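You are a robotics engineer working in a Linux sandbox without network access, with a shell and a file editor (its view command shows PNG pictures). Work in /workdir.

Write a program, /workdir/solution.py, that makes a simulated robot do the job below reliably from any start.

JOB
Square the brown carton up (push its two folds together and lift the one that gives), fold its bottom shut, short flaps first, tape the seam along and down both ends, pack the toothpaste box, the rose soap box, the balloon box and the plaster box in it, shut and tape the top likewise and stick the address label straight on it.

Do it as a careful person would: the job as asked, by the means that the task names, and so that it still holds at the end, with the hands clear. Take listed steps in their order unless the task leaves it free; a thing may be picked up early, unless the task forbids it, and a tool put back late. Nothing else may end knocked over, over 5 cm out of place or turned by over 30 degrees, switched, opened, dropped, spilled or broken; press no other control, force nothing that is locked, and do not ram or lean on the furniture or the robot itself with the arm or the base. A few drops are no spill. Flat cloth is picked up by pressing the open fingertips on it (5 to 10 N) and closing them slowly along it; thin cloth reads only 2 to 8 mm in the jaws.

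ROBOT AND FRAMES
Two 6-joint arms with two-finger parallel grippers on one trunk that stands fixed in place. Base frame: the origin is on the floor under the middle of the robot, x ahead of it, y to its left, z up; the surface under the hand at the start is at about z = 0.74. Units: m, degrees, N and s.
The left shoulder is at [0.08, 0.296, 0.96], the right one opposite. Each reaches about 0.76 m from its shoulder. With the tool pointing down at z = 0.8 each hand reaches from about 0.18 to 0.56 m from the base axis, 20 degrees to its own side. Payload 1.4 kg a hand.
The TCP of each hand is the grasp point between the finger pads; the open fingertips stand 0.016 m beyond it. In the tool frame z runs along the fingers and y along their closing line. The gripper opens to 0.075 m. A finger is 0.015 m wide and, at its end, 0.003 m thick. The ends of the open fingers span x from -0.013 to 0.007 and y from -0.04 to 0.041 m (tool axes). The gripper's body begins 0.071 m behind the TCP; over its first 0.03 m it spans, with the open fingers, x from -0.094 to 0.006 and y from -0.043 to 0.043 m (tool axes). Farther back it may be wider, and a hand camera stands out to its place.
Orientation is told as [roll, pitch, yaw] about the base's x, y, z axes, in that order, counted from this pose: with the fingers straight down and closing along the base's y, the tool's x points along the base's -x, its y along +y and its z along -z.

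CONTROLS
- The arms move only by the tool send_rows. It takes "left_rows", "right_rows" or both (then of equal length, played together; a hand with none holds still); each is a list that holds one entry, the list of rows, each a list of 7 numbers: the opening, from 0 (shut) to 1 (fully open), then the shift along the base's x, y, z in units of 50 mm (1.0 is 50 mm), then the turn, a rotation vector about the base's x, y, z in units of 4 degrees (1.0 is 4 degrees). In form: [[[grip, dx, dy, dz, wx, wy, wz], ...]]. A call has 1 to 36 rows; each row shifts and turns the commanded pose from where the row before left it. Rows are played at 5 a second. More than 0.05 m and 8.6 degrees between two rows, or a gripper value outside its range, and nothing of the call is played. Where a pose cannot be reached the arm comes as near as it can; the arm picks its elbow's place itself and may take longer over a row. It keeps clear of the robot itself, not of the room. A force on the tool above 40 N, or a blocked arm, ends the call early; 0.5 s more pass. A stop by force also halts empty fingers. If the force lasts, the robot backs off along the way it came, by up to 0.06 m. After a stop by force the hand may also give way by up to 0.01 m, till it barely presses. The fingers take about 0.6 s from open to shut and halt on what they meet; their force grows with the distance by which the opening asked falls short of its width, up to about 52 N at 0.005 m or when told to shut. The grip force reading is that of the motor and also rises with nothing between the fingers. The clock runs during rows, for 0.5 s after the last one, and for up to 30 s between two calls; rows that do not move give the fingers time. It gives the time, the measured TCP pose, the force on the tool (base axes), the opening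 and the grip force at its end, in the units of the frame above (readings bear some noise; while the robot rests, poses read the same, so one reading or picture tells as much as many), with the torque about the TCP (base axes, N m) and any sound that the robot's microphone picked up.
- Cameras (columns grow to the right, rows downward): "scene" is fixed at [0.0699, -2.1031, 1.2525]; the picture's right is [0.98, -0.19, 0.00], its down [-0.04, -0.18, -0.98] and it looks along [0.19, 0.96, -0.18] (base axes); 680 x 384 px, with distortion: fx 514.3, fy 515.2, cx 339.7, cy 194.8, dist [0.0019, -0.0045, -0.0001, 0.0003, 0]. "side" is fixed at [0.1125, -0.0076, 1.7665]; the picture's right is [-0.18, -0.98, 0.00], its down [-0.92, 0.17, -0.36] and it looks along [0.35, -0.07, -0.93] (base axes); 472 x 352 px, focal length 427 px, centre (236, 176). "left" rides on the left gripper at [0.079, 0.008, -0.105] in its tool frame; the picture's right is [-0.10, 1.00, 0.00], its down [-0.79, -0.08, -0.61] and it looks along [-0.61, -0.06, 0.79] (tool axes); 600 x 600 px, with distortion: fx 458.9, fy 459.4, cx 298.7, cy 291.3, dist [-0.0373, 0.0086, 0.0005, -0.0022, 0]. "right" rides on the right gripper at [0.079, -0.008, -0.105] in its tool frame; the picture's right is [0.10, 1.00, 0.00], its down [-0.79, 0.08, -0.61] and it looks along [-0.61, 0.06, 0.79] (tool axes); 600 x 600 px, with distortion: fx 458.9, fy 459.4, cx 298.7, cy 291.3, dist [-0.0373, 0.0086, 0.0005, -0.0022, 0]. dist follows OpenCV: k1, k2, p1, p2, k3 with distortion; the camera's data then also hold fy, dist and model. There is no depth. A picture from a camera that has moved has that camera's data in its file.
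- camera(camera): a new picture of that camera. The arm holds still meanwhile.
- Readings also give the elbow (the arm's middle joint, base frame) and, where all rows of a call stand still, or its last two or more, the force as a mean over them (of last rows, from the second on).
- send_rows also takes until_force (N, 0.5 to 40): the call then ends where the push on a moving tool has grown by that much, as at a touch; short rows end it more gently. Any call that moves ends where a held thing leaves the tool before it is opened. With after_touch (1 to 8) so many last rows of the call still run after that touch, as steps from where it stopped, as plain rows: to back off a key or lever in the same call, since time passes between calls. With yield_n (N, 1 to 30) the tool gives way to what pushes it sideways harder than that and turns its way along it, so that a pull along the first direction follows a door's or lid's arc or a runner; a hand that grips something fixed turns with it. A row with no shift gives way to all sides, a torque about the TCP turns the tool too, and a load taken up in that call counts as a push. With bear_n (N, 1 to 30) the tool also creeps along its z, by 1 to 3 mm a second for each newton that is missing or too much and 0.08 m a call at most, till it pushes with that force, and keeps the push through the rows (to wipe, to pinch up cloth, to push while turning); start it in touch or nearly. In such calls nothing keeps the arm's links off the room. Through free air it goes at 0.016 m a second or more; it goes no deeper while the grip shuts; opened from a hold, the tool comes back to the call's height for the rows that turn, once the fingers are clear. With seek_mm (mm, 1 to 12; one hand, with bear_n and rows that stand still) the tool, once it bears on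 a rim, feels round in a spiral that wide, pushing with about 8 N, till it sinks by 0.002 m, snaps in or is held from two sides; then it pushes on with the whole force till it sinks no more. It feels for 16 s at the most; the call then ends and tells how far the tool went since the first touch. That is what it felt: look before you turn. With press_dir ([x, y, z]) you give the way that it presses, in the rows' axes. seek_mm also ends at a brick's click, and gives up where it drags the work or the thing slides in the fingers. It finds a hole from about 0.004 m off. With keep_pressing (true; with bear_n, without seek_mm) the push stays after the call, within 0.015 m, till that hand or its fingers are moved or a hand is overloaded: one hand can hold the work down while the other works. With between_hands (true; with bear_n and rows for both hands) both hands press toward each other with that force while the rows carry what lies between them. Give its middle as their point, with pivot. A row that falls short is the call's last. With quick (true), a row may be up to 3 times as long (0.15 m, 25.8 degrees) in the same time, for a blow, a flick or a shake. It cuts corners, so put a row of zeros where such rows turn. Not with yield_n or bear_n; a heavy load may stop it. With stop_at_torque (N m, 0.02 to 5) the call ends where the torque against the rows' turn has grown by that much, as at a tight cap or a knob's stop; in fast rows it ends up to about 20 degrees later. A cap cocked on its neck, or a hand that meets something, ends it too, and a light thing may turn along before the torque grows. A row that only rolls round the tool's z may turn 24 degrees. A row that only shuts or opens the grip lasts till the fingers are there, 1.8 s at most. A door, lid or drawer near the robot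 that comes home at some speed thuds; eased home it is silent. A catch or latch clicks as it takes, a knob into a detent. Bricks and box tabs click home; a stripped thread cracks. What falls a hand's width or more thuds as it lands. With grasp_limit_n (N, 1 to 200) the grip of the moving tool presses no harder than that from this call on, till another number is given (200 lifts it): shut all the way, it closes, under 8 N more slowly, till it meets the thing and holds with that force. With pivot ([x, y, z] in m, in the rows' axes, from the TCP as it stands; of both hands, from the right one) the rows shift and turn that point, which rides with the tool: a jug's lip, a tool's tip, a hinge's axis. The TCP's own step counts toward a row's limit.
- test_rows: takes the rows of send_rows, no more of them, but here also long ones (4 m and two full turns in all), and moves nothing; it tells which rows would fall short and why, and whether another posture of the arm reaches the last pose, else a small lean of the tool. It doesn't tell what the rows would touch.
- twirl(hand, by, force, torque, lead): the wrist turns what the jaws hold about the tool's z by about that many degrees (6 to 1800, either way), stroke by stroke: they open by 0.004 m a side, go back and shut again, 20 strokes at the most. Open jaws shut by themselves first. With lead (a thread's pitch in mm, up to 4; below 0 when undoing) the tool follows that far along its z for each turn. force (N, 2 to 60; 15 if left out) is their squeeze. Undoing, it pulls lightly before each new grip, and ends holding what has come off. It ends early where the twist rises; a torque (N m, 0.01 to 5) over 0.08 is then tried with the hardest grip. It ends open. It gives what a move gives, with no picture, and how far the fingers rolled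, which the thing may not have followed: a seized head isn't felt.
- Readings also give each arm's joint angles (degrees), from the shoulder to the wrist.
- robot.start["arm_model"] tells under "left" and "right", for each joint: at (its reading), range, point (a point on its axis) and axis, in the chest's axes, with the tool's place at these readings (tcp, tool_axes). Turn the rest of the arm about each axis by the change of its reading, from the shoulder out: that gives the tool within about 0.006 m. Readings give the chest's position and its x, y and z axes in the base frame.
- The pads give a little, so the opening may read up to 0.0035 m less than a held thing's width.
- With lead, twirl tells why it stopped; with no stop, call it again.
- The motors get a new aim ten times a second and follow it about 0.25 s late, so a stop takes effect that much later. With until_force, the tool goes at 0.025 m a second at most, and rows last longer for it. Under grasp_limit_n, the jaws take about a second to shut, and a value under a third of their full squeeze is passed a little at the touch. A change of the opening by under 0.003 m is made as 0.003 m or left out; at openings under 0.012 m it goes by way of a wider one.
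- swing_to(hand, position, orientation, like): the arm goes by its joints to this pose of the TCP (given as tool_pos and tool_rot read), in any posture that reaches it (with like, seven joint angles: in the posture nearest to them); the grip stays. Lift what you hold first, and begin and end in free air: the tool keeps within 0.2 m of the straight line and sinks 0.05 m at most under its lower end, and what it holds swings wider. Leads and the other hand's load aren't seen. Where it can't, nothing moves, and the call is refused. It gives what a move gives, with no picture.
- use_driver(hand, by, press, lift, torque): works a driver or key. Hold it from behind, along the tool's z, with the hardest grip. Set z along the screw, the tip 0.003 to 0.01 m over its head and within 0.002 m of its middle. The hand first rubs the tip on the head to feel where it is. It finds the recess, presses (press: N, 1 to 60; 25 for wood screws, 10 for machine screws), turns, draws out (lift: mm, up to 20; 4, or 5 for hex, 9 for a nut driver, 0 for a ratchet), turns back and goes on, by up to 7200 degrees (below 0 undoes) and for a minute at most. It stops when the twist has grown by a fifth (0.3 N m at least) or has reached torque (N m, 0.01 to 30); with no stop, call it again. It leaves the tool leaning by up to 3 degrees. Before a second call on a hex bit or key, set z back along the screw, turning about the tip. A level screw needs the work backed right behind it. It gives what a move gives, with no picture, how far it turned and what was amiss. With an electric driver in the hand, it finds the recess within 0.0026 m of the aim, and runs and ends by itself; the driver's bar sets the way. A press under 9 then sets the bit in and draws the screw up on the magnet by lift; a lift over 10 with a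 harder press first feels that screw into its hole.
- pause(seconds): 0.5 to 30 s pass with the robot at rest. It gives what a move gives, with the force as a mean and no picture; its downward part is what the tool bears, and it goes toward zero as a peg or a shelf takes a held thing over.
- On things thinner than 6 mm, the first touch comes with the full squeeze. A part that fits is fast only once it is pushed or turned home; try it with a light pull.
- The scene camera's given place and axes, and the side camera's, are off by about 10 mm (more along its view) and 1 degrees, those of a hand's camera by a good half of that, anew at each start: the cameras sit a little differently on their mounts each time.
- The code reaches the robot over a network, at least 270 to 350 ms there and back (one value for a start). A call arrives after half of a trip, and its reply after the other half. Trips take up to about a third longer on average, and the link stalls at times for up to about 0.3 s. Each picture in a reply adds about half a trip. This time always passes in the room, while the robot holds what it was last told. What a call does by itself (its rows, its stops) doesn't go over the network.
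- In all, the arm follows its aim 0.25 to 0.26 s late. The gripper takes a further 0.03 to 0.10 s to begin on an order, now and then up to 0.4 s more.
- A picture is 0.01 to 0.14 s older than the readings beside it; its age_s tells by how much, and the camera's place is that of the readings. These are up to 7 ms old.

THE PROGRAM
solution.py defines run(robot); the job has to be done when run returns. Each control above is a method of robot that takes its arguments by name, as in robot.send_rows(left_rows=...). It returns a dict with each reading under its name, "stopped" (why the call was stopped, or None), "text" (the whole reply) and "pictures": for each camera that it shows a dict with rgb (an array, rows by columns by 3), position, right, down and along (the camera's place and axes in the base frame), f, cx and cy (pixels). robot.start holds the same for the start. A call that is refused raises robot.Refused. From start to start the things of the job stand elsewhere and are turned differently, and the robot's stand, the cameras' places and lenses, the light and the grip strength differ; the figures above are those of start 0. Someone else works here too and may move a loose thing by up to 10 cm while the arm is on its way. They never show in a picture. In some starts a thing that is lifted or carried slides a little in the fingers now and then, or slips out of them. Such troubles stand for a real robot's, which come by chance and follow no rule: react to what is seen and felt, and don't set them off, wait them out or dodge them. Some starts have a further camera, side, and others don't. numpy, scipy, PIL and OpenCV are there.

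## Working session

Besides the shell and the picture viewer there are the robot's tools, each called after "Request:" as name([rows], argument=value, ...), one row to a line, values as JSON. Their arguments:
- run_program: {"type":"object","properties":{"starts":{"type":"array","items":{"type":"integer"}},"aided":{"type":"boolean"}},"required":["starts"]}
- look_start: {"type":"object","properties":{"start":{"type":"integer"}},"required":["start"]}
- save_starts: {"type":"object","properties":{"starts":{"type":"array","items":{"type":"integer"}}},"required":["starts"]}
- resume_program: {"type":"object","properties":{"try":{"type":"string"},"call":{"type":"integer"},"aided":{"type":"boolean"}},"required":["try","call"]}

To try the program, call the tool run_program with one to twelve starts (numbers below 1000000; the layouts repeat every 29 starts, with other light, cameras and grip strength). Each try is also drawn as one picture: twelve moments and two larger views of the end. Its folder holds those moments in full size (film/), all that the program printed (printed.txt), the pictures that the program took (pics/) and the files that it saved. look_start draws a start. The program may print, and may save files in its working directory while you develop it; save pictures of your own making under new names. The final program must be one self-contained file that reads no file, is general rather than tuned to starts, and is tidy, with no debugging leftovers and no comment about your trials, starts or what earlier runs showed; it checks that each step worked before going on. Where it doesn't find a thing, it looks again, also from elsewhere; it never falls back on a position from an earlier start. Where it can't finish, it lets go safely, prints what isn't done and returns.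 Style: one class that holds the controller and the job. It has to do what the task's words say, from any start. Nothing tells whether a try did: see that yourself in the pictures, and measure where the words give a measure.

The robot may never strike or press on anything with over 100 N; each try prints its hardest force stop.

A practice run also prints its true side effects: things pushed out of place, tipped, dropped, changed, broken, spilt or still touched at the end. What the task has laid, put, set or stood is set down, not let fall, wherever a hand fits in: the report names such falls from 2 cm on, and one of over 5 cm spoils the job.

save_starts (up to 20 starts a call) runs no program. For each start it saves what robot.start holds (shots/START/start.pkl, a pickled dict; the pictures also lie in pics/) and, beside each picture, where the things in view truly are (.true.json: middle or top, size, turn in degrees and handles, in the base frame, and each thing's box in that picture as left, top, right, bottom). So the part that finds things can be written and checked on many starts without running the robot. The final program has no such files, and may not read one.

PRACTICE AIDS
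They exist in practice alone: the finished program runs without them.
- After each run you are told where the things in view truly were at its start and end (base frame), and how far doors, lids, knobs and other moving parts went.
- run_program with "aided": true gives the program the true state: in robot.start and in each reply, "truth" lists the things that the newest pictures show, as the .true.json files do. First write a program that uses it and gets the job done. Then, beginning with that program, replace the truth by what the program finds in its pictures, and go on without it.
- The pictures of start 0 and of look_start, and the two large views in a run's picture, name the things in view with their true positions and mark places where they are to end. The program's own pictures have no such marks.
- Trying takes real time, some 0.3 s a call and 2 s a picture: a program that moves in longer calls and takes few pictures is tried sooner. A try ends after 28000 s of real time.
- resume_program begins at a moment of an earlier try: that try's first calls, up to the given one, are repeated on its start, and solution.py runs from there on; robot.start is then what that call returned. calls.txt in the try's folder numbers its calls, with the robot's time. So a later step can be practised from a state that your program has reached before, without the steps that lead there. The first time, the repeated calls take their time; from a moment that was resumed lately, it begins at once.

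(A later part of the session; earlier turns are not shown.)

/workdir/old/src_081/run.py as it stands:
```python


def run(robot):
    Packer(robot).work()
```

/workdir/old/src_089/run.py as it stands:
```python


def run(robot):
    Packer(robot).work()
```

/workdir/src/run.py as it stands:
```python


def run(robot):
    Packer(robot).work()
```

View /workdir/start0/pics/000_scene.png

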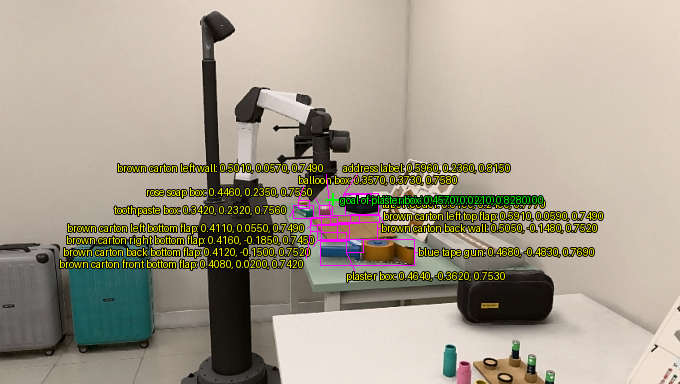

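```bash
cd /workdir && cat mk.sh && ls src dev && wc -l src/* && cat dev/f1.py
```

```text
#!/bin/bash
# ./mk.sh dev/eN.py ... : program parts + dev layer + experiment;  ./mk.sh final : the finished program
cd /workdir
if [ "$1" = final ]; then cat src/p[0-9]*.py src/run.py > solution.py; else cat src/p[0-9]*.py src/dev.py "$@" > solution.py; fi
python3 -m py_compile solution.py
dev:
cam.py
e1.py
e10.py
e11.py
e12.py
e13.py
e14.py
e15.py
e16.py
e17.py
e18.py
e19.py
e2.py
e20.py
e21.py
e22.py
e23.py
e24.py
e25.py
e26.py
e27.py
e28.py
e29.py
e3.py
e30.py
e31.py
e32.py
e33.py
e34.py
e35.py
e36.py
e4.py
e5.py
e6.py
e7.py
e8.py
e9.py
f1.py
f2.py
f3.py
f4.py
f5.py
f6.py
f7.py
flip.py
g.py
g1.py
g2.py
kin.py
lab.py
lib.py
off.py
pack.py
q2.py
st.py
st2.py
st3.py
st4.py
t.py
tape.py

src:
dev.py
p0.py
p1.py
p2.py
p3.py
p4.py
p5.py
p6.py
p7.py
p8.py
run.py
   113 src/dev.py
   212 src/p0.py
   153 src/p1.py
   287 src/p2.py
   287 src/p3.py
   224 src/p4.py
   186 src/p5.py
   230 src/p6.py
   117 src/p7.py
   133 src/p8.py
     4 src/run.py
  1946 total
def run(robot): Dev(robot).drive()
```

```bash
cd /workdir && ./mk.sh dev/f1.py && cat src/dev.py
```

```text
import re, pickle, time, traceback, sys
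RESUME=''
np.set_printoptions(suppress=True,linewidth=170,precision=1)
def mm(v): return np.round(np.array(v)*1000).astype(int)
TN={'carton':'brown carton right wall','label':'address label','tape gun':'blue tape gun'}
class Tap:
    Refused=None
    def __init__(s,robot): s.r=robot; s.start=robot.start; s.Refused=robot.Refused; s.n=0; s.truth={}; s.fresh=[]; s.note(robot.start,'start',{})
    def note(s,rep,name,kw):
        if rep.get('truth') is not None and rep.get('pictures'):
            for t in rep['truth']: s.truth[t['name']]=t
            s.fresh=[t['name'] for t in rep['truth']]
        r=dict(rep); r['pictures']={k:{a:b for a,b in p.items() if a!='rgb'} for k,p in (rep.get('pictures') or {}).items()}
        with open('replies.pkl','ab') as f: pickle.dump((s.n,name,kw,r),f)
    def __getattr__(s,name):
        def call(**kw):
            rep=getattr(s.r,name)(**kw); s.n+=1; s.note(rep,name,kw)
            if name=='send_rows':
                if rep['stopped'] and 'as much as was asked' not in rep['stopped']: print(f"   STOP #{s.n}",rep['stopped'][:120])
                for l in rep['text'].split('\n'):
                    if l and not re.match(r"(heard|stops so|clock|left_|right_|chest|left joints|right joints|stopped)",l): print(f"   >> #{s.n}",l[:160])
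            return rep
        return call
class Dev(Packer):
    verbose=False
    def __init__(s,robot):
        super().__init__(robot if 'plain' in vars(type(robot)) else Tap(robot)); s.stage=0
        if RESUME and robot.start['clock']>1:
            st,n,truth=pickle.loads(bytes.fromhex(RESUME)); s.__dict__.update(st); s.robot.n=n; s.robot.truth=truth
    def save(s):
        with open('state.pkl','ab') as f: pickle.dump(({k:v for k,v in s.__dict__.items() if k not in ('robot','reading','views')},s.robot.n,s.robot.truth),f)
    def play(s,paths,**kw):
        for h,P in paths.items():
            m,T=min(((s.margin(h,T),T) for T,_ in P),key=lambda a:a[0])
            if m<-4: print(f"   !! #{s.robot.n} reach {h} {m:.0f}",mm(T[:3,3]),np.round(s.joints(h,T)).astype(int))
        ok=super().play(paths,**kw); s.save(); return ok
    def true_place(s,name):
        T=s.robot.truth
        if name=='carton':
            for pair,k in ((('left wall','right wall'),90),(('front top flap','back top flap'),0),(('front bottom flap','back bottom flap'),0)):
                P=[T['brown carton '+w] for w in pair if 'brown carton '+w in s.robot.fresh]
                if len(P)==2 and (k or abs(P[0]['now']-P[1]['now'])<2):
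                    a,b=[np.array(t['centre']) for t in P]; return on_table(*((a+b)/2)[:2],wrap(bearing(a-b)-k,180))
            return None
        t=T.get(TN.get(name,name))
        if t and t['name'] in s.robot.fresh: return on_table(*t['centre'][:2],t['yaw']+90*(name=='label'))
    def err(s,name,T=None):
        T=s.places[name] if T is None else T; P=s.true_place(name)
        return '?' if P is None else f"{mm(T[:2,3]-P[:2,3])}{wrap(bearing(T[:,0])-bearing(P[:,0]),180):.1f}"
    def gun_true(s):
        if 'blue tape gun' not in s.robot.fresh: return None
        P=s.tool('right')@s.held['right'].pose; t=s.robot.truth['blue tape gun']; v=np.array(t['handles'][0])-t['centre']
        def res(w):
            R=Rotation.from_rotvec(w).as_matrix()@P[:3,:3]; x=R[:,0]
            return np.r_[(R@[-.0934,-.0175,0]-v)/.0006,(np.degrees(np.arccos(R[2,2]))-t.get('tilt',0))/.3,wrap(bearing(x)-t['yaw'])/(.3/max(np.hypot(*x[:2]),.02)),w*3]
        w=least_squares(res,np.zeros(3)).x; return pose(t['centre'],Rotation.from_rotvec(w).as_matrix()@P[:3,:3])@pose(-.029*Z)
    def true_roller(s):
        if not s.robot.truth: return ''
        s.peek(); G=s.gun_true(); P=s.true_place('carton'); P=s.lastP=getattr(s,'lastP',None) if P is None else P
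        if G is None or P is None: return '?'
        return f"{mm(apply(inverse(s.carton_frame(P)),apply(G,ROLLER))-TOP*Z)} C{s.err('carton')}"
    def note(s,name,*a):
        if not s.verbose: return
        n=f'#{s.robot.n}'
        if name=='calibration': print('  cal',a[1],[s.offsets[h] for h in HANDS])
        elif name=='roll': print('  ',n,'roll',mm(a[0][:2]),'miss',mm(a[1]),np.round(s.force('right')).astype(int),*re.findall('heard: (.*)',s.reading['text']),'true',s.true_roller())
        elif name=='gauge': print('  ',n,'gauge',mm(a[0][:3]),a[0][3:],'sd',a[1][:3]*1000,a[1][3:],a[2])
        elif name=='confirm': print('  ',n,'confirm',a[0],'%.2f'%a[1],a[2],mm(a[3][0][:2]),'%.1f'%a[3][1][2])
        elif name=='drag': print('  ',n,'drag',*[mm(v[:2]) for v in a[0].values()])
        elif name=='cross': print('  ',n,'cross',a[0][0],np.array(a[0][1])*(1000,1,1,1),mm(a[1]))
        elif name=='tape': print('  ',n,'tape',a[0],np.round(a[1]*100).astype(int))
        elif name=='stuck': print('  ',n,'label',mm(a[0][:2]),a[0][2],a[1])
        elif name=='at': print('  ',n,a[0],s.at('left'),s.at('right'),(s.peek(),s.brief(*a[1:]))[1] if s.robot.truth and a[1:] else '')
        elif s.stage: print('  ',n,name,mm(a[0][:2,3]),'%.0f'%bearing(a[0][:,0]),'err',s.err(name,a[0]),'sd %.1f %.1f n %d ev %.2f'%(a[1][:2].max()*1000,a[1][2],a[2],a[3])) if name not in BOXES else 0
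    def see_carton(s):
        T=super().see_carton()
        if s.verbose: print('     form %.0f'%s.carton.shear,np.round(s.carton.upper).astype(int),s.brief('flap','right wall') if s.robot.truth else '')
        return T
    def recover(s):
        e=sys.last_trouble
        if e: print('    ','<'.join(f'{f.name}:{f.lineno}' for f in traceback.extract_tb(e.__traceback__)[:0:-1][:5]),f'#{s.robot.n}')
        s.peek('side','scene'); super().recover()
    def drive(s,last=99,tries=True):
        out=sys.stdout; sys.stdout=open('log.txt','w',buffering=1); s.verbose=True; steps=s.steps(); end='done'
        def guarded(act):
            try: act()
            except Exception as e:
                sys.last_trouble=e
                if not tries: raise ValueError(str(e))
                raise
        try:
            while s.stage<min(len(steps),last+1):
                what,act=steps[s.stage]; s.save(); print(f"== {s.stage} {what} #{s.robot.n} t{s.reading['clock']:.0f}")
                if not s.attempt(what,lambda: guarded(act)): end='gave up: '+what; break
                if s.stage==0: print('  ',mm(list(vars(s.table).values())),*[n[:4] for n in s.places])
                s.stage+=1
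            s.save()
        except Exception: end=f'crash in {what} #{s.robot.n}'; traceback.print_exc(file=sys.stdout); s.peek('side','scene')
        print(end); sys.stdout=out; print(end)
    def brief(s,*keys):
        o=[]
        for n in sorted(s.robot.fresh):
            t=s.robot.truth[n]
            if any(k in n for k in keys):
                m=''.join(w[0] for w in n.split()[2:]) if 'carton' in n else n.split()[-2]
                o.append(f"{m}:{t['now']:.0f}" if 'now' in t else f"{m or 'C'}:{mm(t.get('centre',t.get('top')))}y{t.get('yaw'):.0f}t{t.get('tilt')}")
        return ' '.join(o)
    def peek(s,*cs):
        for c in cs or ('side',):
            if c in s.robot.start['pictures'] or s.robot.start['clock']>1: s.robot.camera(camera=c)
    def at(s,h): return f"{h[0]} tip{mm(s.fingertip(h))} F{np.round(s.force(h)).astype(int)} w{s.width(h)*1000:.0f}"
```

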